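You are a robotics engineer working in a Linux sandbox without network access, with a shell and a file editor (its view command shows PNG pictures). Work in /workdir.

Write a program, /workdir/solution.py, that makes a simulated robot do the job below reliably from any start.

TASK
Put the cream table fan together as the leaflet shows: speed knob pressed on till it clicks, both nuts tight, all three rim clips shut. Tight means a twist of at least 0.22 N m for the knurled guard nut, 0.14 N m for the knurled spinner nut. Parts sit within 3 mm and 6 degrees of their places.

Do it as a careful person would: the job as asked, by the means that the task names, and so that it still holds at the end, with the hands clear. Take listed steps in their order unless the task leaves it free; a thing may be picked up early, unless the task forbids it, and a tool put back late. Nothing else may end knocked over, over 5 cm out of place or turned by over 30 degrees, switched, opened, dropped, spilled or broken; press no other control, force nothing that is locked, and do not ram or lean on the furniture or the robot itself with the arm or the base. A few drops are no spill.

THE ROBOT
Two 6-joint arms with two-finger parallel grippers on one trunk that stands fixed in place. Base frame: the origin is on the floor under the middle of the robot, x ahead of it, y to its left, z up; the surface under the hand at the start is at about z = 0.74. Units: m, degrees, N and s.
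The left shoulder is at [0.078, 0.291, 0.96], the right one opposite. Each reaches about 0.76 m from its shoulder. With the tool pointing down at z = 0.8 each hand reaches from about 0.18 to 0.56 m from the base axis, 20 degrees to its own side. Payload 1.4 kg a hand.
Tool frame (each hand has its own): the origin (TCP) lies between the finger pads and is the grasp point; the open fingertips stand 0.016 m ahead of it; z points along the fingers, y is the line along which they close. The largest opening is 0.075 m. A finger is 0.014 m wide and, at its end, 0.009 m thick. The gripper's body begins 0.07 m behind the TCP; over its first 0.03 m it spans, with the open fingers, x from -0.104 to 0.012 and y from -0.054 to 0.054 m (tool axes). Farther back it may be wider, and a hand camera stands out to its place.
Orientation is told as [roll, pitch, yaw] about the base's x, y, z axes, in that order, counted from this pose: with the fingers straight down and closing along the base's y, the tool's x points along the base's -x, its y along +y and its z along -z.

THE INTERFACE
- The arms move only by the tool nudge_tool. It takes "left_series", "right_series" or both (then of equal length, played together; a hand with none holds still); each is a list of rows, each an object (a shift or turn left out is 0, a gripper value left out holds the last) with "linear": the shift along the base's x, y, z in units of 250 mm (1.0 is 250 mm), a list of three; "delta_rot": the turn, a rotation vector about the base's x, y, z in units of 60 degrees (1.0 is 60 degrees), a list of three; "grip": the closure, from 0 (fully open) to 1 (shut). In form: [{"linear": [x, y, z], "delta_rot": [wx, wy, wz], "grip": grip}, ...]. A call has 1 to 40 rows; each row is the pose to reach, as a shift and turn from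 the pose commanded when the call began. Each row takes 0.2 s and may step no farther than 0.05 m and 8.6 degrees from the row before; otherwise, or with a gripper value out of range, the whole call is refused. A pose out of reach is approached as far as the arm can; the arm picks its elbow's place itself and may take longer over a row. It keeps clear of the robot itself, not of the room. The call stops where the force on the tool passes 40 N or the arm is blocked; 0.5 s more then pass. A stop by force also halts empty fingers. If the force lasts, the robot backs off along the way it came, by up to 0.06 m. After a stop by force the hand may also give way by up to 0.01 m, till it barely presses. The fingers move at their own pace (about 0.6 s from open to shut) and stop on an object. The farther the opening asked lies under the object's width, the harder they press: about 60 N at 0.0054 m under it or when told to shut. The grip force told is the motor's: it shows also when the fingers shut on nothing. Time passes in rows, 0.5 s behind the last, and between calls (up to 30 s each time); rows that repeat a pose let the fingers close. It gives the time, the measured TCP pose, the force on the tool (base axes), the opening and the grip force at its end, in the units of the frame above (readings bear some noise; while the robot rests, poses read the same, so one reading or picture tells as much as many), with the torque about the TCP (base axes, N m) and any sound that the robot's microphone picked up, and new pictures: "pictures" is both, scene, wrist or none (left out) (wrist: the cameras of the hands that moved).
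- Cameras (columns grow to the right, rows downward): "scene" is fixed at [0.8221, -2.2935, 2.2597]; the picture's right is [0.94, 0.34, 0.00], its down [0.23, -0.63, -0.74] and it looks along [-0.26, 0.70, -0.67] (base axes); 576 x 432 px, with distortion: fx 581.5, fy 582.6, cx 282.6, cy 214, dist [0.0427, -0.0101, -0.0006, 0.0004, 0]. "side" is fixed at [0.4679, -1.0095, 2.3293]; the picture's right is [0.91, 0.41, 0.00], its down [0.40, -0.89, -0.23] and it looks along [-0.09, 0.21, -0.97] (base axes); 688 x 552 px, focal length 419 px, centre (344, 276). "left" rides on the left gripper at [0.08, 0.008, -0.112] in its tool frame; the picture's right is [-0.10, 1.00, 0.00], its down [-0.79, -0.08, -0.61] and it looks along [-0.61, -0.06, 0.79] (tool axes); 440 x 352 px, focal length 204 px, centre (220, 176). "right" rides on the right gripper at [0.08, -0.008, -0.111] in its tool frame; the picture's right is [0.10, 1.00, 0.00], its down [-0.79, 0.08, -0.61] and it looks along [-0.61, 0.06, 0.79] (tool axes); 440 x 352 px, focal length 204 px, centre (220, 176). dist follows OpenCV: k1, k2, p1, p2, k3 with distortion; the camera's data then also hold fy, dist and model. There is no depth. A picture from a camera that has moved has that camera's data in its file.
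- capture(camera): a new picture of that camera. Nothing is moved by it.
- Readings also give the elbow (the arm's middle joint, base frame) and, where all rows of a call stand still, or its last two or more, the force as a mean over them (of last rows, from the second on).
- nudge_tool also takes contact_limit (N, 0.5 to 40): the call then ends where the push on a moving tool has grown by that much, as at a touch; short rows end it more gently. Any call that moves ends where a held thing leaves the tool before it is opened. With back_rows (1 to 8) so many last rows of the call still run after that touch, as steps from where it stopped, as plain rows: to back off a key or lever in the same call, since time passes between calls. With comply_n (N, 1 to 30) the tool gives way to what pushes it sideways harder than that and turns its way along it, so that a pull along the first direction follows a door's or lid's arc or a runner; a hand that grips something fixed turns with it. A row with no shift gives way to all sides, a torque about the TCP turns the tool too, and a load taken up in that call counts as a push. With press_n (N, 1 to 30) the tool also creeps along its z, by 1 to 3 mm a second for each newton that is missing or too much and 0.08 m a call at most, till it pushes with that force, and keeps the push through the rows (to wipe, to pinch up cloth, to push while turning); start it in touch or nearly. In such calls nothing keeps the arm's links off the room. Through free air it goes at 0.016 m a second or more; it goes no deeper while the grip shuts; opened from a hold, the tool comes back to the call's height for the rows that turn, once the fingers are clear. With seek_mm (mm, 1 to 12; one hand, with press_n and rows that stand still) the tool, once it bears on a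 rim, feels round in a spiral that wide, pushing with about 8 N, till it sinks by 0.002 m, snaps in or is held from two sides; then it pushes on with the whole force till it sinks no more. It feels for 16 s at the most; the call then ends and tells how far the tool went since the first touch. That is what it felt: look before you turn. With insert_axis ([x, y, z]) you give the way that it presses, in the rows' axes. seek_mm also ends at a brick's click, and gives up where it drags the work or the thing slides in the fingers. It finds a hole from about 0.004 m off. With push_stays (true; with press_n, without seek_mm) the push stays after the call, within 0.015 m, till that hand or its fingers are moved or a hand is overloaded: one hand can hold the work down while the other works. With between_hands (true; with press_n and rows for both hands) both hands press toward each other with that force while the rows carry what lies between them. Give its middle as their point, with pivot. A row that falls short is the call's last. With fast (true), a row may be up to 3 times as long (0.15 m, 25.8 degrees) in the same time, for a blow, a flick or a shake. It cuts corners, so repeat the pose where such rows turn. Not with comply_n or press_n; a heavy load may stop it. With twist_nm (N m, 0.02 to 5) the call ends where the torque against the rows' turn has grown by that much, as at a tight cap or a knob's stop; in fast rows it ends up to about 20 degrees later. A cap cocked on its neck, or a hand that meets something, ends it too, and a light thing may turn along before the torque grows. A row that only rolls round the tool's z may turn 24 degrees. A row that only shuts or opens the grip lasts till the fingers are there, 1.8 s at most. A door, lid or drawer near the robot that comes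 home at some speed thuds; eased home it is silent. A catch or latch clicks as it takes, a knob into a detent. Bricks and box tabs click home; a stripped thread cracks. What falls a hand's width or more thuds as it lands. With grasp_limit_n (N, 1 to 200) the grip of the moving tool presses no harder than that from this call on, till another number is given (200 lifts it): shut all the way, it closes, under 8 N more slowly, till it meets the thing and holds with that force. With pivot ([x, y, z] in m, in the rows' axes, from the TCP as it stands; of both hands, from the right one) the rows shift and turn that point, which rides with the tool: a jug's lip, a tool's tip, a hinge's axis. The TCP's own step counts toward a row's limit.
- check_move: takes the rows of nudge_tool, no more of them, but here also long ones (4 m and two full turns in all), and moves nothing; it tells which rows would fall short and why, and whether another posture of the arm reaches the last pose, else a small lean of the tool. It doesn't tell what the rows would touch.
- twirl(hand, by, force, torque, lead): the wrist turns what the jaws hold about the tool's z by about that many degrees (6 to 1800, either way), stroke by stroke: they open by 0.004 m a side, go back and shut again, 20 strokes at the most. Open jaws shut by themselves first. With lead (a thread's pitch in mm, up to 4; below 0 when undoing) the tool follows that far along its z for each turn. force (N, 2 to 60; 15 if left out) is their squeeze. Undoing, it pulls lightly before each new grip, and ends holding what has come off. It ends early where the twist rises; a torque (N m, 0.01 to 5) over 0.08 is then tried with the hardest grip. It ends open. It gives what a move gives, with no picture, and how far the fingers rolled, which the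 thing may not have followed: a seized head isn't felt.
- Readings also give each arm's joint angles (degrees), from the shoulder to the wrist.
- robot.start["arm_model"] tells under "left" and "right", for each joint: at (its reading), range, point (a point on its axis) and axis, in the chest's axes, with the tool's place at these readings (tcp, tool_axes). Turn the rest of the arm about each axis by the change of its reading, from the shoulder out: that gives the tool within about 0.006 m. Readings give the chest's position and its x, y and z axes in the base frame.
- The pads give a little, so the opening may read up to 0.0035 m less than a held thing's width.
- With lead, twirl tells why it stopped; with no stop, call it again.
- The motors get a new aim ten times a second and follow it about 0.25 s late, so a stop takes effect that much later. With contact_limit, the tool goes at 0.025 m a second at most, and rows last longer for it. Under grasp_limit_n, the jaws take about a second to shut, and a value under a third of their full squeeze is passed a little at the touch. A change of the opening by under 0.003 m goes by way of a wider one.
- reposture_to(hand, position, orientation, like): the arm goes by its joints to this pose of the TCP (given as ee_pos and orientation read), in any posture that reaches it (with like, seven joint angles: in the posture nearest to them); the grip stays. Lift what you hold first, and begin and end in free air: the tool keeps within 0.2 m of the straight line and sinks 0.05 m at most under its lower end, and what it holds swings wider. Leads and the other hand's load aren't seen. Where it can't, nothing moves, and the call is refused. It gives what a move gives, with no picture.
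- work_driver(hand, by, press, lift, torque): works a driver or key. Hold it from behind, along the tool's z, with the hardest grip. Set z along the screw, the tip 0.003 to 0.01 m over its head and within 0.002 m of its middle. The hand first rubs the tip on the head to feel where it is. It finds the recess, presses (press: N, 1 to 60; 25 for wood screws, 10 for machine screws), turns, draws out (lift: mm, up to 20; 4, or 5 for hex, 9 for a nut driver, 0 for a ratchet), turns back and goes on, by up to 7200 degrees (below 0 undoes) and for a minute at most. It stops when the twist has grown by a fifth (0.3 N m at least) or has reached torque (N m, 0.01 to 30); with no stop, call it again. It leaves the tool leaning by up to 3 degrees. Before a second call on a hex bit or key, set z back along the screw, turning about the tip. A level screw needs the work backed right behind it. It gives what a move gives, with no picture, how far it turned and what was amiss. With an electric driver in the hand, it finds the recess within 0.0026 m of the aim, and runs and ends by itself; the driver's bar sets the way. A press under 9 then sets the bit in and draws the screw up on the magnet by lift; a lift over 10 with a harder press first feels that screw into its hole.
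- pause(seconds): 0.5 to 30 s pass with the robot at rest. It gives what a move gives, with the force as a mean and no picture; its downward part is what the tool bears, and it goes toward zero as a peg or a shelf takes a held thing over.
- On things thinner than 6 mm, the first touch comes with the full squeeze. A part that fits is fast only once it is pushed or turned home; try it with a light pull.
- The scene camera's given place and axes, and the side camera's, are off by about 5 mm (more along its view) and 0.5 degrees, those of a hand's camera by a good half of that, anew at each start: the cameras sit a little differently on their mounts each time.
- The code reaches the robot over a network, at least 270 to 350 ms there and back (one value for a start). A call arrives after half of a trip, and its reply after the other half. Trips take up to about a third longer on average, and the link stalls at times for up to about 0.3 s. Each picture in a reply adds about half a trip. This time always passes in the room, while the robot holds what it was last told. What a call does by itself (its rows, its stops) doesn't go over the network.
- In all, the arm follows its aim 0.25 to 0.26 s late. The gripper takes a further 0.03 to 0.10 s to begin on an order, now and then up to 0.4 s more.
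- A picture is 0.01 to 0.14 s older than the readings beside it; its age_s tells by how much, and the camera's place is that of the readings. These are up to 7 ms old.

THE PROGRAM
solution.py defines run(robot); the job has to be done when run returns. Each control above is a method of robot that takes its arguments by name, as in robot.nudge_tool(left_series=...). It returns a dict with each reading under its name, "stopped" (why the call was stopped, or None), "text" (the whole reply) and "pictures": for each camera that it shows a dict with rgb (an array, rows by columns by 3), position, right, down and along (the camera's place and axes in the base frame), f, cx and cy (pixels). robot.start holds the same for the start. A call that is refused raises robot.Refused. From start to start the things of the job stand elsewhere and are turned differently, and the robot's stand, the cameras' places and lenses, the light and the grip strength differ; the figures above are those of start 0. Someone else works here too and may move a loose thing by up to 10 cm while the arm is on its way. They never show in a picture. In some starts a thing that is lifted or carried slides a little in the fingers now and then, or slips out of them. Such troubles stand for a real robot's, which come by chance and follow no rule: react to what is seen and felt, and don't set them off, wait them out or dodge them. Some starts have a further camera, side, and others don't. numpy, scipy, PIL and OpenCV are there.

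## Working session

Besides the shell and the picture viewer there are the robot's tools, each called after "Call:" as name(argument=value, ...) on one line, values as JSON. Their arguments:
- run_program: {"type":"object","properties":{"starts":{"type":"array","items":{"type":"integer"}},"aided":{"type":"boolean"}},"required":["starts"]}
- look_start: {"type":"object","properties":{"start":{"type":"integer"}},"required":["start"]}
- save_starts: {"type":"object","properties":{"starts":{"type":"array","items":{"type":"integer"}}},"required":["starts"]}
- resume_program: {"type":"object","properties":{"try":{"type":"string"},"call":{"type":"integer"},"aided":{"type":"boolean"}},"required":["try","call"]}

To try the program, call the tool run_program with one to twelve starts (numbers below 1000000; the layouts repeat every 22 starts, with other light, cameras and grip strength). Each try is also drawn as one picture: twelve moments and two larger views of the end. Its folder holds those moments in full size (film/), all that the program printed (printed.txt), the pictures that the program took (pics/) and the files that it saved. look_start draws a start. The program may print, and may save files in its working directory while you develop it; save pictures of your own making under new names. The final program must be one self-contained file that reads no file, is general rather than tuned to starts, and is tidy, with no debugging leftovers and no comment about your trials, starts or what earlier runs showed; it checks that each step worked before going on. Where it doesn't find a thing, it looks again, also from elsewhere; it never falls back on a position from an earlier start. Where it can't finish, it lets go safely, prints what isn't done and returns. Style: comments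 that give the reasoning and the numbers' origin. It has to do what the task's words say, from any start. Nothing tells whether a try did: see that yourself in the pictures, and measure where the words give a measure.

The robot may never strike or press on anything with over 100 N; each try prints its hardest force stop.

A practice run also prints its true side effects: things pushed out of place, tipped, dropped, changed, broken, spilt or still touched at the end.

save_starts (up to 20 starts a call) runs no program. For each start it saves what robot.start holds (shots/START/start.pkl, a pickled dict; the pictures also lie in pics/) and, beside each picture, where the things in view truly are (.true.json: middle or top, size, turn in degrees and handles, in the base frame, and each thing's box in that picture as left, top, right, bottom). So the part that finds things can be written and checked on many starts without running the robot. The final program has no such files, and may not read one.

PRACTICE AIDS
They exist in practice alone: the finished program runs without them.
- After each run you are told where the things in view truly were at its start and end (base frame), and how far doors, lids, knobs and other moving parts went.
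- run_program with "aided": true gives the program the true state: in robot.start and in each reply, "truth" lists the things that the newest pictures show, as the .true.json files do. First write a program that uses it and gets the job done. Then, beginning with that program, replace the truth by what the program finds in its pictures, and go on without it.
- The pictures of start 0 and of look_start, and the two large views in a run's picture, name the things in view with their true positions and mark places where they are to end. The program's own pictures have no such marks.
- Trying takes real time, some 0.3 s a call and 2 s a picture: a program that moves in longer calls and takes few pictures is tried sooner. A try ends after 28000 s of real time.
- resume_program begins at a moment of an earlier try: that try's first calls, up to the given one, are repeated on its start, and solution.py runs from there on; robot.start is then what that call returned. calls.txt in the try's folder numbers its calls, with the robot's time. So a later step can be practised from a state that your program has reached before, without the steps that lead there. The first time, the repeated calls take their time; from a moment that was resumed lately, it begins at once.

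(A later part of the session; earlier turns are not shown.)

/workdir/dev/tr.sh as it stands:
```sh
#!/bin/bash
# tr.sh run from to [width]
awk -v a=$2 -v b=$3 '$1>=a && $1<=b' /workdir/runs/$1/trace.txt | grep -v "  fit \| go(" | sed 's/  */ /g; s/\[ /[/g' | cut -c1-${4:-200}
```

Call:
run_program(starts=[244,245,246,247,248,249,250,251,285,307,282,329], aided=true)

```text
start 244: the program ran to its end; ended at 1899 s after 735 calls; force stops 0; side effects: none; picture: runs/046_start244/film.png
truly, at the start (base frame, m): cream table fan middle [0.427, -0.083, 0.841], turned -41.0 degrees; rear guard middle [0.559, -0.216, 0.757], turned -48.0 degrees; blue propeller middle [0.691, -0.051, 0.753], turned 5.0 degrees; front guard middle [0.316, 0.116, 0.768], turned -52.0 degrees; speed knob middle [0.438, 0.188, 0.749], turned 30.0 degrees; knurled guard nut middle [0.406, 0.256, 0.747], turned -21.0 degrees; knurled spinner nut middle [0.576, 0.068, 0.749], turned -144.0 degrees; left rim clip middle [0.22, 0.154, 0.748], turned to 110.0 degrees (shut 0.0, open 110.0); back rim clip middle [0.397, 0.18, 0.748], turned to 110.0 degrees (shut 0.0, open 110.0); red plug middle [0.288, 0.285, 0.746], turned -45.0 degrees; right rim clip middle [0.331, 0.014, 0.748], turned to 110.0 degrees (shut 0.0, open 110.0); red test lead middle [0.181, 0.207, 0.742]; red plug middle [0.26, 0.314, 0.746], turned -45.0 degrees; yellow plug middle [0.232, 0.342, 0.746], turned -45.0 degrees; yellow test lead middle [0.124, 0.263, 0.742]; yellow plug middle [0.203, 0.37, 0.746], turned -45.0 degrees
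truly, at the end (base frame, m): cream table fan middle [0.427, -0.083, 0.841], turned -41.0 degrees; rear guard middle [0.447, -0.06, 0.907], turned -40.0 degrees; blue propeller middle [0.451, -0.063, 0.922], turned 3.0 degrees; front guard middle [0.446, -0.06, 0.949], turned -42.0 degrees; speed knob middle [0.382, -0.134, 0.773], turned 58.0 degrees; knurled guard nut middle [0.447, -0.06, 0.899], turned -110.0 degrees; knurled spinner nut middle [0.447, -0.06, 0.945], turned -84.0 degrees; red plug middle [0.26, 0.314, 0.746], turned -45.0 degrees; red plug middle [0.288, 0.285, 0.746], turned -45.0 degrees; right rim clip middle [0.475, -0.15, 0.919], turned to 0.0 degrees (shut 0.0, open 110.0); red test lead middle [0.181, 0.207, 0.742]; yellow test lead middle [0.124, 0.263, 0.742]; back rim clip middle [0.51, 0.009, 0.919], turned to -0.0 degrees (shut 0.0, open 110.0)
truly, parts that move: left rim clip turns from 0 (shut) to 110 (open) degrees: 110 at the start, -0 to 110 on the way, 0 at the end; back rim clip turns from 0 (shut) to 110 (open) degrees: 110 at the start, -0 to 110 on the way, -0 at the end; right rim clip turns from 0 (shut) to 110 (open) degrees: 110 at the start, -0 to 110 on the way, 0 at the end
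The fan is put together.
calls 735 clock 1899.0 real 2479 cpu 102

start 245: the program ran to its end; ended at 2600 s after 1024 calls; force stops 0; side effects: none; picture: runs/046_start245/film.png
truly, at the start (base frame, m): cream table fan middle [0.535, -0.164, 0.841], turned -45.0 degrees; rear guard middle [0.655, -0.289, 0.757], turned -47.0 degrees; blue propeller middle [0.722, -0.064, 0.753], turned -39.0 degrees; front guard middle [0.429, -0.015, 0.768], turned -48.0 degrees; speed knob middle [0.527, 0.216, 0.749], turned 91.0 degrees; knurled guard nut middle [0.627, 0.046, 0.747], turned 55.0 degrees; knurled spinner nut middle [0.448, 0.167, 0.749], turned -102.0 degrees; black plug middle [0.189, 0.384, 0.746], turned -45.0 degrees; black plug middle [0.161, 0.413, 0.746], turned -45.0 degrees; red plug middle [0.217, 0.356, 0.746], turned -45.0 degrees; red plug middle [0.133, 0.441, 0.746], turned -45.0 degrees; red plug middle [0.246, 0.328, 0.746], turned -45.0 degrees; red plug middle [0.104, 0.469, 0.746], turned -45.0 degrees; right rim clip middle [0.451, -0.116, 0.748], turned to 110.0 degrees (shut 0.0, open 110.0); yellow plug middle [0.274, 0.299, 0.746], turned -45.0 degrees; left rim clip middle [0.331, 0.016, 0.748], turned to 110.0 degrees (shut 0.0, open 110.0)
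truly, at the end (base frame, m): cream table fan middle [0.535, -0.164, 0.841], turned -46.0 degrees; rear guard middle [0.557, -0.143, 0.907], turned -44.0 degrees; blue propeller middle [0.558, -0.148, 0.922], turned -39.0 degrees; front guard middle [0.556, -0.143, 0.949], turned -47.0 degrees; speed knob middle [0.487, -0.212, 0.773], turned 37.0 degrees; knurled guard nut middle [0.557, -0.143, 0.899], turned 103.0 degrees; knurled spinner nut middle [0.557, -0.143, 0.945], turned -55.0 degrees; red plug middle [0.133, 0.441, 0.746], turned -45.0 degrees; red plug middle [0.359, 0.214, 0.746], turned -45.0 degrees; left rim clip middle [0.466, -0.116, 0.919], turned to 0.2 degrees (shut 0.0, open 110.0); red plug middle [0.104, 0.469, 0.746], turned -45.0 degrees; yellow plug middle [0.076, 0.497, 0.746], turned -45.0 degrees; red test lead middle [0.252, 0.136, 0.742]; yellow plug middle [0.048, 0.526, 0.746], turned -45.0 degrees; red plug middle [0.02, 0.554, 0.746], turned -45.0 degrees; yellow test lead middle [-0.031, 0.419, 0.742]
truly, parts that move: right rim clip turns from 0 (shut) to 110 (open) degrees: 110 at the start, 0.1 to 110 on the way, 0.1 at the end; left rim clip turns from 0 (shut) to 110 (open) degrees: 110 at the start, 0.1 to 110 on the way, 0.2 at the end; back rim clip turns from 0 (shut) to 110 (open) degrees: 110 at the start, -0 to 110 on the way, 0.1 at the end
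fit_propeller: the propeller has slipped out of the fingers
fit_spinner: the spinner nut is not where it was
fit_spinner: the spinner nut has slipped out of the fingers
fit_front_guard: the front guard has slipped out of the fingers
fit_front_guard: the right hand was stopped in row 1 (right hand): the held thing left the tool; the commanded pose is now the measured one
The fan is put together.
calls 1024 clock 2600.3 real 2784 cpu 275

start 246: the program ran to its end; ended at 1695 s after 641 calls; force stops 0; side effects: none; picture: runs/046_start246/film.png
truly, at the start (base frame, m): cream table fan middle [0.444, -0.09, 0.841], turned -54.0 degrees; rear guard middle [0.583, -0.212, 0.757], turned -45.0 degrees; blue propeller middle [0.685, -0.045, 0.753], turned 7.0 degrees; front guard middle [0.267, 0.091, 0.768], turned -52.0 degrees; speed knob middle [0.373, 0.001, 0.749], turned -25.0 degrees; knurled guard nut middle [0.573, 0.13, 0.747], turned 111.0 degrees; knurled spinner nut middle [0.343, 0.239, 0.749], turned -63.0 degrees; back rim clip middle [0.349, 0.154, 0.748], turned to 110.0 degrees (shut 0.0, open 110.0); red plug middle [0.288, 0.285, 0.746], turned -45.0 degrees; red test lead middle [0.181, 0.207, 0.742]; red plug middle [0.26, 0.314, 0.746], turned -45.0 degrees; right rim clip middle [0.281, -0.011, 0.748], turned to 110.0 degrees (shut 0.0, open 110.0); yellow plug middle [0.232, 0.342, 0.746], turned -45.0 degrees; yellow test lead middle [0.124, 0.263, 0.742]; yellow plug middle [0.203, 0.37, 0.746], turned -45.0 degrees
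truly, at the end (base frame, m): cream table fan middle [0.444, -0.09, 0.841], turned -54.0 degrees; rear guard middle [0.468, -0.072, 0.907], turned -53.0 degrees; blue propeller middle [0.466, -0.077, 0.922], turned -75.0 degrees; front guard middle [0.468, -0.071, 0.949], turned -175.0 degrees; speed knob middle [0.389, -0.13, 0.773], turned 11.0 degrees; knurled guard nut middle [0.468, -0.072, 0.899], turned 55.0 degrees; knurled spinner nut middle [0.468, -0.072, 0.945], turned -50.0 degrees; back rim clip middle [0.475, -0.165, 0.919], turned to -0.0 degrees (shut 0.0, open 110.0); yellow plug middle [0.232, 0.342, 0.746], turned -45.0 degrees; red plug middle [0.26, 0.314, 0.746], turned -45.0 degrees; yellow plug middle [0.203, 0.37, 0.746], turned -45.0 degrees; red plug middle [0.288, 0.285, 0.746], turned -45.0 degrees; yellow test lead middle [0.124, 0.263, 0.742]; red test lead middle [0.181, 0.207, 0.742]; right rim clip middle [0.383, -0.031, 0.919], turned to 0.0 degrees (shut 0.0, open 110.0)
truly, parts that move: back rim clip turns from 0 (shut) to 110 (open) degrees: 110 at the start, -0 to 110 on the way, -0 at the end; right rim clip turns from 0 (shut) to 110 (open) degrees: 110 at the start, -0 to 110 on the way, 0 at the end; left rim clip turns from 0 (shut) to 110 (open) degrees: 110 at the start, -0 to 110 on the way, 0 at the end
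The fan is put together.
calls 641 clock 1694.8 real 2350 cpu 99

start 247: the program ran to its end; ended at 473 s after 214 calls; force stops 0; side effects: none; picture: runs/046_start247/film.png
truly, at the start (base frame, m): cream table fan middle [0.403, -0.046, 0.841], turned -37.0 degrees; rear guard middle [0.536, -0.188, 0.757], turned -43.0 degrees; blue propeller middle [0.656, -0.016, 0.753], turned 5.0 degrees; front guard middle [0.273, 0.092, 0.768], turned -45.0 degrees; speed knob middle [0.502, 0.069, 0.749], turned 143.0 degrees; knurled guard nut middle [0.483, 0.151, 0.747], turned 109.0 degrees; knurled spinner nut middle [0.434, 0.2, 0.749], turned 2.0 degrees; back rim clip middle [0.346, 0.165, 0.748], turned to 110.0 degrees (shut 0.0, open 110.0); left rim clip middle [0.173, 0.119, 0.748], turned to 110.0 degrees (shut 0.0, open 110.0); right rim clip middle [0.299, -0.008, 0.748], turned to 110.0 degrees (shut 0.0, open 110.0); red plug middle [0.253, 0.321, 0.746], turned -45.0 degrees; red test lead middle [0.146, 0.242, 0.742]; red plug middle [0.225, 0.349, 0.746], turned -45.0 degrees; yellow plug middle [0.196, 0.377, 0.746], turned -45.0 degrees; yellow plug middle [0.168, 0.405, 0.746], turned -45.0 degrees; red plug middle [0.14, 0.434, 0.746], turned -45.0 degrees
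truly, at the end (base frame, m): cream table fan middle [0.403, -0.046, 0.841], turned -37.0 degrees; rear guard middle [0.536, -0.188, 0.757], turned -43.0 degrees; blue propeller middle [0.656, -0.016, 0.753], turned 5.0 degrees; front guard middle [0.273, 0.092, 0.768], turned -45.0 degrees; speed knob middle [0.502, 0.069, 0.749], turned 143.0 degrees; knurled guard nut middle [0.483, 0.151, 0.747], turned 109.0 degrees; knurled spinner nut middle [0.434, 0.2, 0.749], turned 2.0 degrees; red plug middle [0.225, 0.349, 0.746], turned -45.0 degrees; red plug middle [0.253, 0.321, 0.746], turned -45.0 degrees; yellow plug middle [0.196, 0.377, 0.746], turned -45.0 degrees; yellow plug middle [0.168, 0.405, 0.746], turned -45.0 degrees; red plug middle [0.14, 0.434, 0.746], turned -45.0 degrees; red test lead middle [0.146, 0.242, 0.742]; back rim clip middle [0.346, 0.165, 0.748], turned to 110.0 degrees (shut 0.0, open 110.0); black plug middle [0.055, 0.519, 0.746], turned -45.0 degrees; left rim clip middle [0.173, 0.119, 0.748], turned to 110.0 degrees (shut 0.0, open 110.0)
truly, parts that move: back rim clip turns from 0 (shut) to 110 (open) degrees: 110 at the start, 110 to 110 on the way, 110 at the end; left rim clip turns from 0 (shut) to 110 (open) degrees: 110 at the start, 110 to 110 on the way, 110 at the end; right rim clip turns from 0 (shut) to 110 (open) degrees: 110 at the start, 110 to 110 on the way, 110 at the end
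Giving up: not found: guard nut. Not done: the speed knob, the rear guard, the guard nut, the propeller, the spinner nut, the front guard, the rim clips.
calls 214 clock 442.2 real 639 cpu 112

start 248: the program ran to its end; ended at 1683 s after 640 calls; force stops 0; side effects: none; picture: runs/046_start248/film.png
truly, at the start (base frame, m): cream table fan middle [0.434, -0.065, 0.841], turned -50.0 degrees; rear guard middle [0.569, -0.23, 0.757], turned -46.0 degrees; blue propeller middle [0.691, -0.051, 0.753], turned 5.0 degrees; front guard middle [0.29, 0.081, 0.768], turned -51.0 degrees; speed knob middle [0.41, 0.182, 0.749], turned -29.0 degrees; knurled guard nut middle [0.534, 0.18, 0.747], turned -178.0 degrees; knurled spinner nut middle [0.566, 0.113, 0.749], turned 126.0 degrees; right rim clip middle [0.307, -0.021, 0.748], turned to 110.0 degrees (shut 0.0, open 110.0); red plug middle [0.175, 0.398, 0.746], turned -45.0 degrees; yellow plug middle [0.203, 0.37, 0.746], turned -45.0 degrees; red plug middle [0.147, 0.427, 0.746], turned -45.0 degrees; yellow plug middle [0.232, 0.342, 0.746], turned -45.0 degrees; red plug middle [0.26, 0.314, 0.746], turned -45.0 degrees; red plug middle [0.288, 0.285, 0.746], turned -45.0 degrees; yellow test lead middle [0.124, 0.263, 0.742]; left rim clip middle [0.194, 0.118, 0.748], turned to 110.0 degrees (shut 0.0, open 110.0)
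truly, at the end (base frame, m): cream table fan middle [0.434, -0.064, 0.841], turned -50.0 degrees; rear guard middle [0.457, -0.045, 0.907], turned -49.0 degrees; blue propeller middle [0.459, -0.05, 0.922], turned -31.0 degrees; front guard middle [0.456, -0.045, 0.949], turned -50.0 degrees; speed knob middle [0.381, -0.108, 0.773], turned -59.0 degrees; knurled guard nut middle [0.457, -0.045, 0.899], turned 125.0 degrees; knurled spinner nut middle [0.457, -0.045, 0.945], turned 164.0 degrees; red plug middle [0.26, 0.314, 0.746], turned -45.0 degrees; red plug middle [0.288, 0.285, 0.746], turned -45.0 degrees; right rim clip middle [0.472, -0.138, 0.919], turned to 0.0 degrees (shut 0.0, open 110.0); red test lead middle [0.181, 0.207, 0.742]; yellow test lead middle [0.124, 0.263, 0.742]; left rim clip middle [0.368, -0.012, 0.919], turned to 0.0 degrees (shut 0.0, open 110.0); back rim clip middle [0.529, 0.016, 0.919], turned to 0.3 degrees (shut 0.0, open 110.0)
truly, parts that move: right rim clip turns from 0 (shut) to 110 (open) degrees: 110 at the start, -0 to 110 on the way, 0 at the end; left rim clip turns from 0 (shut) to 110 (open) degrees: 110 at the start, -0 to 110 on the way, 0 at the end; back rim clip turns from 0 (shut) to 110 (open) degrees: 110 at the start, 0.3 to 110 on the way, 0.3 at the end
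The fan is put together.
calls 640 clock 1682.9 real 2377 cpu 92

start 249: the program ran to its end; ended at 1691 s after 660 calls; force stops 0; side effects: none; picture: runs/046_start249/film.png
truly, at the start (base frame, m): cream table fan middle [0.459, -0.078, 0.841], turned -37.0 degrees; rear guard middle [0.587, -0.223, 0.757], turned -46.0 degrees; blue propeller middle [0.721, -0.076, 0.753], turned 130.0 degrees; front guard middle [0.291, 0.068, 0.768], turned -46.0 degrees; speed knob middle [0.477, 0.153, 0.749], turned -134.0 degrees; knurled guard nut middle [0.411, 0.185, 0.747], turned 28.0 degrees; knurled spinner nut middle [0.306, 0.243, 0.749], turned -139.0 degrees; right rim clip middle [0.317, -0.033, 0.748], turned to 110.0 degrees (shut 0.0, open 110.0); red plug middle [0.175, 0.398, 0.746], turned -45.0 degrees; red plug middle [0.147, 0.427, 0.746], turned -45.0 degrees; yellow plug middle [0.203, 0.37, 0.746], turned -45.0 degrees; black plug middle [0.119, 0.455, 0.746], turned -45.0 degrees; yellow plug middle [0.232, 0.342, 0.746], turned -45.0 degrees; black plug middle [0.09, 0.483, 0.746], turned -45.0 degrees; red plug middle [0.26, 0.314, 0.746], turned -45.0 degrees; red plug middle [0.288, 0.285, 0.746], turned -45.0 degrees
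truly, at the end (base frame, m): cream table fan middle [0.459, -0.078, 0.841], turned -37.0 degrees; rear guard middle [0.477, -0.054, 0.907], turned -36.0 degrees; blue propeller middle [0.475, -0.049, 0.922], turned 158.0 degrees; front guard middle [0.477, -0.054, 0.949], turned -36.0 degrees; speed knob middle [0.418, -0.132, 0.773], turned -133.0 degrees; knurled guard nut middle [0.478, -0.054, 0.899], turned 0.0 degrees; knurled spinner nut middle [0.478, -0.054, 0.945], turned -133.0 degrees; yellow plug middle [0.232, 0.342, 0.746], turned -45.0 degrees; yellow plug middle [0.203, 0.37, 0.746], turned -45.0 degrees; red plug middle [0.26, 0.314, 0.746], turned -45.0 degrees; red plug middle [0.288, 0.285, 0.746], turned -45.0 degrees; right rim clip middle [0.515, -0.14, 0.919], turned to 0.0 degrees (shut 0.0, open 110.0); yellow test lead middle [0.124, 0.263, 0.742]; black plug middle [0.09, 0.483, 0.746], turned -45.0 degrees; red test lead middle [0.181, 0.207, 0.742]; left rim clip middle [0.383, -0.043, 0.919], turned to 0.0 degrees (shut 0.0, open 110.0)
truly, parts that move: right rim clip turns from 0 (shut) to 110 (open) degrees: 110 at the start, -0 to 110 on the way, 0 at the end; back rim clip turns from 0 (shut) to 110 (open) degrees: 110 at the start, -0 to 110 on the way, -0 at the end; left rim clip turns from 0 (shut) to 110 (open) degrees: 110 at the start, -0 to 110 on the way, 0 at the end
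The fan is put together.
calls 660 clock 1690.9 real 2336 cpu 81

start 250: the program ran to its end; ended at 1687 s after 680 calls; force stops 0; side effects: none; picture: runs/046_start250/film.png
truly, at the start (base frame, m): cream table fan middle [0.454, -0.1, 0.841], turned -45.0 degrees; rear guard middle [0.576, -0.224, 0.757], turned -49.0 degrees; blue propeller middle [0.715, -0.079, 0.753], turned -146.0 degrees; front guard middle [0.306, 0.073, 0.768], turned -43.0 degrees; speed knob middle [0.563, 0.124, 0.749], turned 90.0 degrees; knurled guard nut middle [0.544, 0.032, 0.747], turned 151.0 degrees; knurled spinner nut middle [0.341, 0.264, 0.749], turned 7.0 degrees; back rim clip middle [0.377, 0.148, 0.748], turned to 110.0 degrees (shut 0.0, open 110.0); left rim clip middle [0.206, 0.097, 0.748], turned to 110.0 degrees (shut 0.0, open 110.0); red test lead middle [0.181, 0.207, 0.742]; red plug middle [0.288, 0.285, 0.746], turned -45.0 degrees; red plug middle [0.26, 0.314, 0.746], turned -45.0 degrees; right rim clip middle [0.336, -0.026, 0.748], turned to 110.0 degrees (shut 0.0, open 110.0); yellow plug middle [0.232, 0.342, 0.746], turned -45.0 degrees; yellow test lead middle [0.124, 0.263, 0.742]; red plug middle [0.175, 0.398, 0.746], turned -45.0 degrees
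truly, at the end (base frame, m): cream table fan middle [0.454, -0.1, 0.841], turned -46.0 degrees; rear guard middle [0.475, -0.08, 0.907], turned -45.0 degrees; blue propeller middle [0.47, -0.077, 0.922], turned -161.0 degrees; front guard middle [0.475, -0.08, 0.949], turned -48.0 degrees; speed knob middle [0.405, -0.148, 0.773], turned 41.0 degrees; knurled guard nut middle [0.475, -0.079, 0.899], turned -109.0 degrees; knurled spinner nut middle [0.475, -0.079, 0.945], turned 68.0 degrees; red plug middle [0.26, 0.314, 0.746], turned -45.0 degrees; red plug middle [0.175, 0.398, 0.746], turned -45.0 degrees; red plug middle [0.288, 0.285, 0.746], turned -45.0 degrees; right rim clip middle [0.495, -0.172, 0.919], turned to 0.2 degrees (shut 0.0, open 110.0); yellow test lead middle [0.124, 0.263, 0.742]; red test lead middle [0.181, 0.207, 0.742]; left rim clip middle [0.386, -0.051, 0.919], turned to 0.0 degrees (shut 0.0, open 110.0)
truly, parts that move: back rim clip turns from 0 (shut) to 110 (open) degrees: 110 at the start, -0 to 110 on the way, 0 at the end; left rim clip turns from 0 (shut) to 110 (open) degrees: 110 at the start, -0 to 110 on the way, 0 at the end; right rim clip turns from 0 (shut) to 110 (open) degrees: 110 at the start, 0.2 to 110 on the way, 0.2 at the end
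fit_knob: the speed knob is not where it was
The fan is put together.
calls 680 clock 1686.5 real 2234 cpu 88

start 251: the program ran to its end; ended at 5289 s after 1926 calls; force stops 0; side effects: none; picture: runs/046_start251/film.png
truly, at the start (base frame, m): cream table fan middle [0.472, -0.11, 0.841], turned -48.0 degrees; rear guard middle [0.616, -0.252, 0.757], turned -47.0 degrees; blue propeller middle [0.736, -0.099, 0.753], turned 19.0 degrees; front guard middle [0.354, 0.04, 0.768], turned -37.0 degrees; speed knob middle [0.641, 0.082, 0.749], turned -30.0 degrees; knurled guard nut middle [0.471, 0.143, 0.747], turned -168.0 degrees; knurled spinner nut middle [0.509, 0.221, 0.749], turned -82.0 degrees; red plug middle [0.182, 0.391, 0.746], turned -45.0 degrees; red plug middle [0.21, 0.363, 0.746], turned -45.0 degrees; yellow plug middle [0.239, 0.335, 0.746], turned -45.0 degrees; yellow plug middle [0.267, 0.306, 0.746], turned -45.0 degrees; red plug middle [0.295, 0.278, 0.746], turned -45.0 degrees; red plug middle [0.324, 0.25, 0.746], turned -45.0 degrees; red test lead middle [0.104, 0.284, 0.742]; yellow test lead middle [0.16, 0.228, 0.742]; red test lead middle [0.217, 0.171, 0.742]
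truly, at the end (base frame, m): cream table fan middle [0.472, -0.109, 0.841], turned -49.0 degrees; rear guard middle [0.494, -0.089, 0.907], turned -47.0 degrees; blue propeller middle [0.495, -0.095, 0.922], turned -39.0 degrees; front guard middle [0.354, 0.04, 0.768], turned -37.0 degrees; speed knob middle [0.421, -0.154, 0.773], turned -88.0 degrees; knurled guard nut middle [0.494, -0.09, 0.899], turned 174.0 degrees; knurled spinner nut middle [0.553, -0.28, 0.749], turned 88.0 degrees; yellow test lead middle [0.16, 0.228, 0.742]; red test lead middle [0.217, 0.171, 0.742]
truly, parts that move: back rim clip turns from 0 (shut) to 110 (open) degrees: 110 at the start, 110 to 110 on the way, 110 at the end; left rim clip turns from 0 (shut) to 110 (open) degrees: 110 at the start, 110 to 110 on the way, 110 at the end; right rim clip turns from 0 (shut) to 110 (open) degrees: 110 at the start, 110 to 110 on the way, 110 at the end
fit_spinner: the spinner nut has slipped out of the fingers
fit_spinner: the spinner nut is not where it was
fit_spinner: the spinner nut does not stay upright
fit_spinner: the spinner nut does not stay upright
fit_spinner: the spinner nut does not stay upright
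fit_spinner: the spinner nut does not stay upright
fit_spinner: the spinner nut has slipped out of the fingers
fit_spinner: the right hand was stopped in row 1 (right hand): the held thing left the tool; the commanded pose is now the measured one
fit_spinner: the spinner nut does not stay upright
Giving up: the spinner nut does not stay upright. Not done: the spinner nut, the front guard, the rim clips.
calls 1926 clock 5288.5 real 4792 cpu 1209

start 285: the program ran to its end; ended at 1277 s after 491 calls; force stops 0; side effects: none; picture: runs/046_start285/film.png
truly, at the start (base frame, m): cream table fan middle [0.506, -0.032, 0.841], turned 138.0 degrees; rear guard middle [0.583, -0.212, 0.757], turned -45.0 degrees; blue propeller middle [0.731, -0.108, 0.753], turned 43.0 degrees; front guard middle [0.304, 0.08, 0.768], turned -36.0 degrees; speed knob middle [0.423, 0.303, 0.749], turned 68.0 degrees; knurled guard nut middle [0.508, 0.162, 0.747], turned -115.0 degrees; knurled spinner nut middle [0.43, 0.214, 0.749], turned 138.0 degrees; red plug middle [0.175, 0.398, 0.746], turned -45.0 degrees; red plug middle [0.147, 0.427, 0.746], turned -45.0 degrees; yellow plug middle [0.203, 0.37, 0.746], turned -45.0 degrees; yellow plug middle [0.232, 0.342, 0.746], turned -45.0 degrees; red plug middle [0.26, 0.314, 0.746], turned -45.0 degrees; red plug middle [0.288, 0.285, 0.746], turned -45.0 degrees; yellow test lead middle [0.124, 0.263, 0.742]; red test lead middle [0.181, 0.207, 0.742]; back rim clip middle [0.365, 0.163, 0.748], turned to 110.0 degrees (shut 0.0, open 110.0)
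truly, at the end (base frame, m): cream table fan middle [0.506, -0.033, 0.841], turned 138.0 degrees; rear guard middle [0.485, -0.055, 0.907], turned -41.0 degrees; blue propeller middle [0.49, -0.057, 0.922], turned 14.0 degrees; front guard middle [0.304, 0.08, 0.768], turned -36.0 degrees; speed knob middle [0.552, 0.018, 0.773], turned -107.0 degrees; knurled guard nut middle [0.485, -0.055, 0.899], turned -109.0 degrees; knurled spinner nut middle [0.45, 0.145, 0.749], turned 134.0 degrees; back rim clip middle [0.365, 0.163, 0.748], turned to 110.0 degrees (shut 0.0, open 110.0); red plug middle [0.288, 0.285, 0.746], turned -45.0 degrees; red plug middle [0.26, 0.314, 0.746], turned -45.0 degrees; red test lead middle [0.181, 0.207, 0.742]; left rim clip middle [0.201, 0.09, 0.748], turned to 110.0 degrees (shut 0.0, open 110.0); right rim clip middle [0.346, -0.015, 0.748], turned to 110.0 degrees (shut 0.0, open 110.0); yellow plug middle [0.232, 0.342, 0.746], turned -45.0 degrees; yellow plug middle [0.203, 0.37, 0.746], turned -45.0 degrees; yellow test lead middle [0.124, 0.263, 0.742]
truly, parts that move: back rim clip turns from 0 (shut) to 110 (open) degrees: 110 at the start, 110 to 110 on the way, 110 at the end; left rim clip turns from 0 (shut) to 110 (open) degrees: 110 at the start, 110 to 110 on the way, 110 at the end; right rim clip turns from 0 (shut) to 110 (open) degrees: 110 at the start, 110 to 110 on the way, 110 at the end
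fit_guard_nut: the guard nut is not where it was
fit_spinner: the spinner nut is not where it was
fit_spinner: the right hand was stopped in row 11 (right hand): the arm was blocked; the commanded pose is now the measured one
ended early: lost
calls 491 clock 1276.4 real 1656 cpu 71

start 307: the program ran to its end; ended at 2132 s after 810 calls; force stops 0; side effects: none; picture: runs/046_start307/film.png
truly, at the start (base frame, m): cream table fan middle [0.506, -0.032, 0.841], turned 138.0 degrees; rear guard middle [0.583, -0.212, 0.757], turned -45.0 degrees; blue propeller middle [0.731, -0.108, 0.753], turned 43.0 degrees; front guard middle [0.304, 0.08, 0.768], turned -36.0 degrees; speed knob middle [0.423, 0.303, 0.749], turned 68.0 degrees; knurled guard nut middle [0.508, 0.162, 0.747], turned -115.0 degrees; knurled spinner nut middle [0.43, 0.214, 0.749], turned 138.0 degrees; red plug middle [0.175, 0.398, 0.746], turned -45.0 degrees; red plug middle [0.147, 0.427, 0.746], turned -45.0 degrees; yellow plug middle [0.203, 0.37, 0.746], turned -45.0 degrees; yellow plug middle [0.232, 0.342, 0.746], turned -45.0 degrees; red plug middle [0.26, 0.314, 0.746], turned -45.0 degrees; red plug middle [0.288, 0.285, 0.746], turned -45.0 degrees; yellow test lead middle [0.124, 0.263, 0.742]; red test lead middle [0.181, 0.207, 0.742]; back rim clip middle [0.365, 0.163, 0.748], turned to 110.0 degrees (shut 0.0, open 110.0)
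truly, at the end (base frame, m): cream table fan middle [0.506, -0.033, 0.841], turned 137.0 degrees; rear guard middle [0.485, -0.055, 0.907], turned -41.0 degrees; blue propeller middle [0.491, -0.055, 0.922], turned 40.0 degrees; front guard middle [0.485, -0.055, 0.949], turned -102.0 degrees; speed knob middle [0.552, 0.017, 0.773], turned -108.0 degrees; knurled guard nut middle [0.485, -0.055, 0.899], turned -108.0 degrees; knurled spinner nut middle [0.485, -0.055, 0.945], turned 179.0 degrees; right rim clip middle [0.422, -0.125, 0.919], turned to 0.0 degrees (shut 0.0, open 110.0); red plug middle [0.288, 0.285, 0.746], turned -45.0 degrees; yellow test lead middle [0.124, 0.263, 0.742]; red test lead middle [0.181, 0.207, 0.742]; left rim clip middle [0.455, 0.035, 0.919], turned to 0.0 degrees (shut 0.0, open 110.0); back rim clip middle [0.577, -0.074, 0.919], turned to 0.2 degrees (shut 0.0, open 110.0)
truly, parts that move: back rim clip turns from 0 (shut) to 110 (open) degrees: 110 at the start, 0.2 to 110 on the way, 0.2 at the end; left rim clip turns from 0 (shut) to 110 (open) degrees: 110 at the start, -0 to 110 on the way, 0 at the end; right rim clip turns from 0 (shut) to 110 (open) degrees: 110 at the start, -0 to 110 on the way, 0 at the end
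fit_guard_nut: the guard nut is not where it was
The fan is put together.
calls 810 clock 2132.0 real 2592 cpu 93

start 282: the program ran to its end; ended at 2007 s after 776 calls; force stops 0; side effects: none; picture: runs/046_start282/film.png
truly, at the start (base frame, m): cream table fan middle [0.514, -0.169, 0.841], turned -41.0 degrees; rear guard middle [0.653, -0.283, 0.757], turned -45.0 degrees; blue propeller middle [0.762, -0.122, 0.753], turned 5.0 degrees; front guard middle [0.379, -0.024, 0.768], turned -39.0 degrees; speed knob middle [0.612, 0.017, 0.749], turned 176.0 degrees; knurled guard nut middle [0.534, 0.145, 0.747], turned 175.0 degrees; knurled spinner nut middle [0.532, 0.036, 0.749], turned 40.0 degrees; red test lead middle [0.252, 0.136, 0.742]; left rim clip middle [0.276, -0.007, 0.748], turned to 110.0 degrees (shut 0.0, open 110.0); yellow test lead middle [0.195, 0.193, 0.742]; right rim clip middle [0.416, -0.12, 0.748], turned to 110.0 degrees (shut 0.0, open 110.0); red plug middle [0.359, 0.214, 0.746], turned -45.0 degrees; red plug middle [0.331, 0.243, 0.746], turned -45.0 degrees; yellow plug middle [0.302, 0.271, 0.746], turned -45.0 degrees; back rim clip middle [0.444, 0.057, 0.748], turned to 110.0 degrees (shut 0.0, open 110.0); red test lead middle [0.139, 0.249, 0.742]
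truly, at the end (base frame, m): cream table fan middle [0.514, -0.168, 0.841], turned -41.0 degrees; rear guard middle [0.533, -0.146, 0.907], turned -40.0 degrees; blue propeller middle [0.533, -0.151, 0.922], turned -51.0 degrees; front guard middle [0.533, -0.146, 0.949], turned -42.0 degrees; speed knob middle [0.469, -0.219, 0.773], turned 165.0 degrees; knurled guard nut middle [0.534, -0.146, 0.899], turned -74.0 degrees; knurled spinner nut middle [0.534, -0.146, 0.945], turned 159.0 degrees; red plug middle [0.246, 0.328, 0.746], turned -45.0 degrees; yellow plug middle [0.274, 0.299, 0.746], turned -45.0 degrees; yellow plug middle [0.302, 0.271, 0.746], turned -45.0 degrees; red plug middle [0.331, 0.243, 0.746], turned -45.0 degrees; left rim clip middle [0.44, -0.127, 0.919], turned to 0.1 degrees (shut 0.0, open 110.0); red plug middle [0.359, 0.214, 0.746], turned -45.0 degrees; red test lead middle [0.139, 0.249, 0.742]; yellow test lead middle [0.195, 0.193, 0.742]; red test lead middle [0.252, 0.136, 0.742]
truly, parts that move: left rim clip turns from 0 (shut) to 110 (open) degrees: 110 at the start, 0.1 to 110 on the way, 0.1 at the end; right rim clip turns from 0 (shut) to 110 (open) degrees: 110 at the start, -0 to 110 on the way, 0 at the end; back rim clip turns from 0 (shut) to 110 (open) degrees: 110 at the start, -0 to 110 on the way, -0 at the end
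fit_knob: the speed knob does not sit on its place
The fan is put together.
calls 776 clock 2006.4 real 2455 cpu 91

start 329: the program ran to its end; ended at 2164 s after 847 calls; force stops 0; side effects: none; picture: runs/046_start329/film.png
truly, at the start (base frame, m): cream table fan middle [0.506, -0.032, 0.841], turned 138.0 degrees; rear guard middle [0.583, -0.212, 0.757], turned -45.0 degrees; blue propeller middle [0.731, -0.108, 0.753], turned 43.0 degrees; front guard middle [0.304, 0.08, 0.768], turned -36.0 degrees; speed knob middle [0.423, 0.303, 0.749], turned 68.0 degrees; knurled guard nut middle [0.508, 0.162, 0.747], turned -115.0 degrees; knurled spinner nut middle [0.43, 0.214, 0.749], turned 138.0 degrees; back rim clip middle [0.365, 0.163, 0.748], turned to 110.0 degrees (shut 0.0, open 110.0); red plug middle [0.288, 0.285, 0.746], turned -45.0 degrees; left rim clip middle [0.201, 0.09, 0.748], turned to 110.0 degrees (shut 0.0, open 110.0); red test lead middle [0.181, 0.207, 0.742]; red plug middle [0.26, 0.314, 0.746], turned -45.0 degrees; yellow plug middle [0.232, 0.342, 0.746], turned -45.0 degrees; yellow test lead middle [0.124, 0.263, 0.742]; right rim clip middle [0.346, -0.015, 0.748], turned to 110.0 degrees (shut 0.0, open 110.0); yellow plug middle [0.203, 0.37, 0.746], turned -45.0 degrees
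truly, at the end (base frame, m): cream table fan middle [0.505, -0.033, 0.841], turned 137.0 degrees; rear guard middle [0.484, -0.054, 0.907], turned -42.0 degrees; blue propeller middle [0.483, -0.06, 0.922], turned -68.0 degrees; front guard middle [0.484, -0.054, 0.949], turned -101.0 degrees; speed knob middle [0.552, 0.017, 0.773], turned -108.0 degrees; knurled guard nut middle [0.485, -0.055, 0.899], turned -110.0 degrees; knurled spinner nut middle [0.485, -0.055, 0.945], turned 177.0 degrees; right rim clip middle [0.422, -0.125, 0.919], turned to 0.0 degrees (shut 0.0, open 110.0); yellow plug middle [0.232, 0.342, 0.746], turned -45.0 degrees; red plug middle [0.26, 0.314, 0.746], turned -45.0 degrees; yellow plug middle [0.203, 0.37, 0.746], turned -45.0 degrees; red plug middle [0.288, 0.285, 0.746], turned -45.0 degrees; red plug middle [0.175, 0.398, 0.746], turned -45.0 degrees; yellow test lead middle [0.124, 0.263, 0.742]; red test lead middle [0.181, 0.207, 0.742]; left rim clip middle [0.453, 0.035, 0.919], turned to 0.1 degrees (shut 0.0, open 110.0)
truly, parts that move: back rim clip turns from 0 (shut) to 110 (open) degrees: 110 at the start, -0 to 110 on the way, -0 at the end; left rim clip turns from 0 (shut) to 110 (open) degrees: 110 at the start, 0.1 to 110 on the way, 0.1 at the end; right rim clip turns from 0 (shut) to 110 (open) degrees: 110 at the start, -0 to 110 on the way, 0 at the end
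fit_guard_nut: the guard nut is not where it was
fit_propeller: the right hand was stopped in row 20 (right hand): the arm was blocked; the commanded pose is now the measured one
The fan is put together.
calls 847 clock 2164.2 real 2775 cpu 125
```

```bash
cd /workdir; cat /tmp/dryC.txt | cut -c1-230 | grep -c . ; grep '!!!' /tmp/dryC.txt | cut -c1-260; grep -v "go(" runs/046_start247/trace.txt | sed 's/  */ /g' | grep "locate" | cut -c1-160; dev/tr.sh 046_start285 440 495 200 | grep -v "watch("
```

```text
44
034_start135:180  gap16> !!! no hand could carry the speed knob to the fan from where it was | 14 calls 16s
034_start31:180  gap16> !!! no hand could carry the speed knob to the fan from where it was | 15 calls 18s
034_start144:180  gap33> !!! no hand could carry the speed knob to the fan from where it was | 13 calls 33s
038_start167:180  gap48 spe:l1.1/35> spe:l1.1/45 press:r21 rea:r2.2/0 s100 gua:r1.5/40 DRAG:l50@165,dn5,m1.2 pro:r1.6/45 s100 spi:r1.3/45 fro:r2.1/30 cl4.1 cr4.1 cl-0.0 !!! no hand reaches one of the clips | 222 calls 74s
038_start171:180  gap39> !!! no hand could carry the speed knob to the fan from where it was | 14 calls 36s
038_start128:180  gap27> !!! no hand could carry the speed knob to the fan from where it was | 14 calls 31s
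034_start135:90:4  gap-9 [speed knob [-35. -28.]]> !!! no hand could carry the speed knob to the fan from where it was | 14 calls 36s
038_start128:270:19  gap5 [guard nut [-40. -53.]] spe:l1.8/35 press:r10 DRAG:ro169@135,dn0,m0.9 s100 spi:r1.7/30> DRAG:l50@180,dn-13,m2.1 !!! no hand could carry the rear guard to the fan from where it was | 66 calls 43s
 71 128 locate(fan,(v,v,v,v,v,v,v),0.008,0.7) -> True [420.4 -29.2 743.2] y-38.0 t0.1 
 71 128 locate(front guard,(v,v,v,v,v,v,v),0.008,0.7) -> True [275.3 87.9 743.2] y73.6 t0.1 
 71 128 locate(propeller,(v,v,v,v,v,v,v),0.008,0.7) -> True [650.9 -25.3 742.7] y9.9 t0.3 
 71 128 locate(rear guard,(v,v,v,v,v,v,v),0.008,0.7) -> True [ 531.7 -197.3 743.2] y135.9 t0.2 
 71 128 locate(guard nut,(v,v,v,v,v,v,v),0.008,0.7) -> False None cpu10
 71 128 locate(speed knob,(v,v,v,v,v,v,v),0.008,0.7) -> True [503.2 59.4 743. ] y0.0 t0.6 
 71 128 locate(spinner nut,(v,v,v,v,v,v,v),0.008,0.7) -> True [438.3 191.8 742. ] y-0.0 t0.2 
 141 282 locate(fan,(v,v,v,v,v,v,v),0.008,0.7) -> True [420.1 -30.4 743. ] y-38.1 t0.1 
 141 282 locate(front guard,(v,v,v,v,v,v,v),0.008,0.7) -> True [275.1 87.4 743. ] y73.4 t0.2 
 141 282 locate(propeller,(v,v,v,v,v,v,v),0.008,0.7) -> True [650.7 -26.9 742.4] y9.8 t0.2 
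 141 282 locate(rear guard,(v,v,v,v,v,v,v),0.008,0.7) -> True [ 531.2 -198.6 742.7] y135.6 t0.3 
 141 282 locate(guard nut,(v,v,v,v,v,v,v),0.008,0.7) -> False None cpu8
 141 282 locate(speed knob,(v,v,v,v,v,v,v),0.008,0.7) -> True [503.2 58.1 742.7] y0.0 t0.4 
 141 282 locate(spinner nut,(v,v,v,v,v,v,v),0.008,0.7) -> True [438.7 190.8 741.7] y0.0 t0.3 
 213 442 locate(fan,(v,v,v,v,v,v,v),0.008,0.7) -> True [421. -28.6 744.2] y-38.0 t0.4 
 213 442 locate(front guard,(v,v,v,v,v,v,v),0.008,0.7) -> True [275.9 88.8 744.2] y73.4 t0.4 
 213 442 locate(propeller,(v,v,v,v,v,v,v),0.008,0.7) -> True [652.1 -24.8 744.3] y10.0 t0.5 
 213 442 locate(rear guard,(v,v,v,v,v,v,v),0.008,0.7) -> True [ 532.4 -196.9 743.7] y135.6 t0.5 
 213 442 locate(guard nut,(v,v,v,v,v,v,v),0.008,0.7) -> False None cpu9
 213 442 locate(speed knob,(v,v,v,v,v,v,v),0.008,0.7) -> True [504. 60.2 745. ] y0.0 t0.7 
 213 442 locate(spinner nut,(v,v,v,v,v,v,v),0.008,0.7) -> True [439.6 192.7 743.8] y-0.0 t0.7 
 442 1140 track_fan((v,v)) -> None [458.5 -71.1 742.5] y137.4 t0.0 err[0.6 0.5 2.5] y2.6 tt0 
 442 1140 track_load(right,(v,v)) -> None [459.7 -71.6 947.3] y17.1 t0.1 err[-3.2 2. 1.3] y0.2 tt0 | on fan [-1.2 -0.4 204.8] true [-4.9 -2.1 206. ] y-118 
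 445 1152 settle(right,[0.453 -0.069 0.98 ],.) -> 0.001026 
 445 1152 = -> True 
 445 1152 lower(right,([0. 0. 0.169],.),0.0335)
 447 1158 = -> 0.001014 
 448 1159 lean_on(right) -> {} p[451.9 -69.1 942.4] F[0.6, 1.0, 0.0] 
 449 1160 grip(right,0.0636) -> {} w63.5 F0.0 
 453 1164 track_fan((v,v)) -> None [458.2 -70.9 742.6] y137.4 t0.0 err[0.3 0.7 2.6] y2.5 tt0 
 453 1164 refit(propeller,(v,v),(0.001,0.001,0.002,2,2,3),(6,4,3,2,1.5)) -> True [458.3 -71.2 909.2] y17.2 t0.4 err[-3.6 2.4 0.2] y0.3 tt0 | on fan [-0.2 0.1 166.6] true [-4.2 -1.5 169. ] y-118 
 453 1164 seated(propeller,[0. 0. 0.169],(v,v),0) -> True 
 453 1164 fit_spinner()
 453 1164 stroke_ease(spinner nut,[0. 0. 0.195]) -> (100,{}) 
 453 1164 fetch(spinner nut,{},None)
 453 1164 pick(spinner nut,Plan(1.64 left row9 way0 turn230))
 456 1174 grip(left,0.0542,30) -> {} w54.7 F0.0 
 459 1180 refit(spinner nut,(v),(0.004,0.004,0.001,0,0,3),(8,6,4,3,2,1.5)) -> False [416.6 200.7 740. ] y-0.0 t0.0 err[-16.4 70.3 -0. ] tt0 
 459 1180 XX confirm the spinner nut is not where it was
 459 1180 XX pick the spinner nut is not where it was
 459 1180 XX fetch the spinner nut is not where it was
 459 1180 XX fit_spinner the spinner nut is not where it was
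 460 1180 TRUTH spinner nut fresh [0.45, 0.145, 0.749] z [0.74, 0.759] yaw 134.0 tilt 0 from fan [160.7 -124.8 9. ]
 460 1180 clear_hands()
 462 1186 find_again(spinner nut)
 473 1219 !! right stopped in row 11 (right hand): the arm was blocked; the commanded pose is now the measured one | stops so far: 1 | stopped in row 11 (right hand): the arm was blocked; the commande
 474 1224 XX go the right hand was stopped in row 11 (right hand): the arm was blocked; the commanded pose is now the measured one
 474 1224 XX watch the right hand was stopped in row 11 (right hand): the arm was blocked; the commanded pose is now the measured one
 474 1224 XX find_again the right hand was stopped in row 11 (right hand): the arm was blocked; the commanded pose is now the measured one
 475 1224 TRUTH spinner nut fresh [0.45, 0.145, 0.749] z [0.74, 0.759] yaw 134.0 tilt 0 from fan [160.7 -124.8 9. ]
 475 1224 clear_hands()
 476 1233 !! right None | stops so far: 1 F [2.5, 1.0, 2.0] T [0.01, -0.04, -0.07]
 477 1235 !! right None | stops so far: 1 F [0.1, 0.0, 0.3] T [0.03, -0.01, -0.01]
 477 1235 find_again(spinner nut)
 478 1238 !! left None | stops so far: 1 F [-0.5, 0.2, 0.1] T [-0.05, 0.04, -0.03]
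 480 1245 !! left None | stops so far: 1 F [2.9, -0.8, -0.2] T [-0.05, -0.01, 0.01]
 482 1250 !! left None | stops so far: 1 F [1.8, -0.3, 1.5] T [0.05, -0.02, -0.02]
 483 1259 !! right None | stops so far: 1 F [-1.0, -2.6, -0.1] T [-0.04, -0.03, -0.03]
 484 1262 !! right None | stops so far: 1 F [-1.9, -1.0, -0.2] T [0.06, -0.01, -0.03]
 485 1264 !! right None | stops so far: 1 F [-0.5, -0.2, 0.6] T [0.04, -0.03, -0.02]
 487 1266 !! right None | stops so far: 1 F [1.0, 0.0, -0.5] T [-0.01, 0.02, 0.04]
 488 1270 !! right None | stops so far: 1 F [0.9, 1.2, 0.1] T [-0.02, 0.05, 0.02]
 489 1272 !! right stopped in row 3 (right hand): the arm was blocked; the commanded pose is now the measured one | stops so far: 2 | stopped in row 3 (right hand): the arm was blocked; the commanded 
 490 1276 XX go the right hand was stopped in row 3 (right hand): the arm was blocked; the commanded pose is now the measured one
 490 1276 XX watch the right hand was stopped in row 3 (right hand): the arm was blocked; the commanded pose is now the measured one
 490 1276 XX find_again the right hand was stopped in row 3 (right hand): the arm was blocked; the commanded pose is now the measured one
 491 1276 TRUTH spinner nut fresh [0.45, 0.145, 0.749] z [0.74, 0.759] yaw 134.0 tilt 0 from fan [160.7 -124.8 9. ]
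```

```bash
cd /workdir; ls; wc -l src/*.py; ls runs 2>/dev/null | tail -5; ls -d */ | head -30
```

```text
dev
pics
runs
shots
solution.py
src
start0
   340 src/a_base.py
   193 src/b_calib.py
   209 src/c_move.py
   177 src/d_fit.py
    78 src/d_tint.py
    76 src/d_unknown.py
   196 src/e_shapes.py
   222 src/f_plan.py
   322 src/g_find.py
   422 src/h_carry.py
   567 src/i_build.py
  2802 total
046_start251
046_start282
046_start285
046_start307
046_start329
dev/
pics/
runs/
shots/
src/
start0/
```

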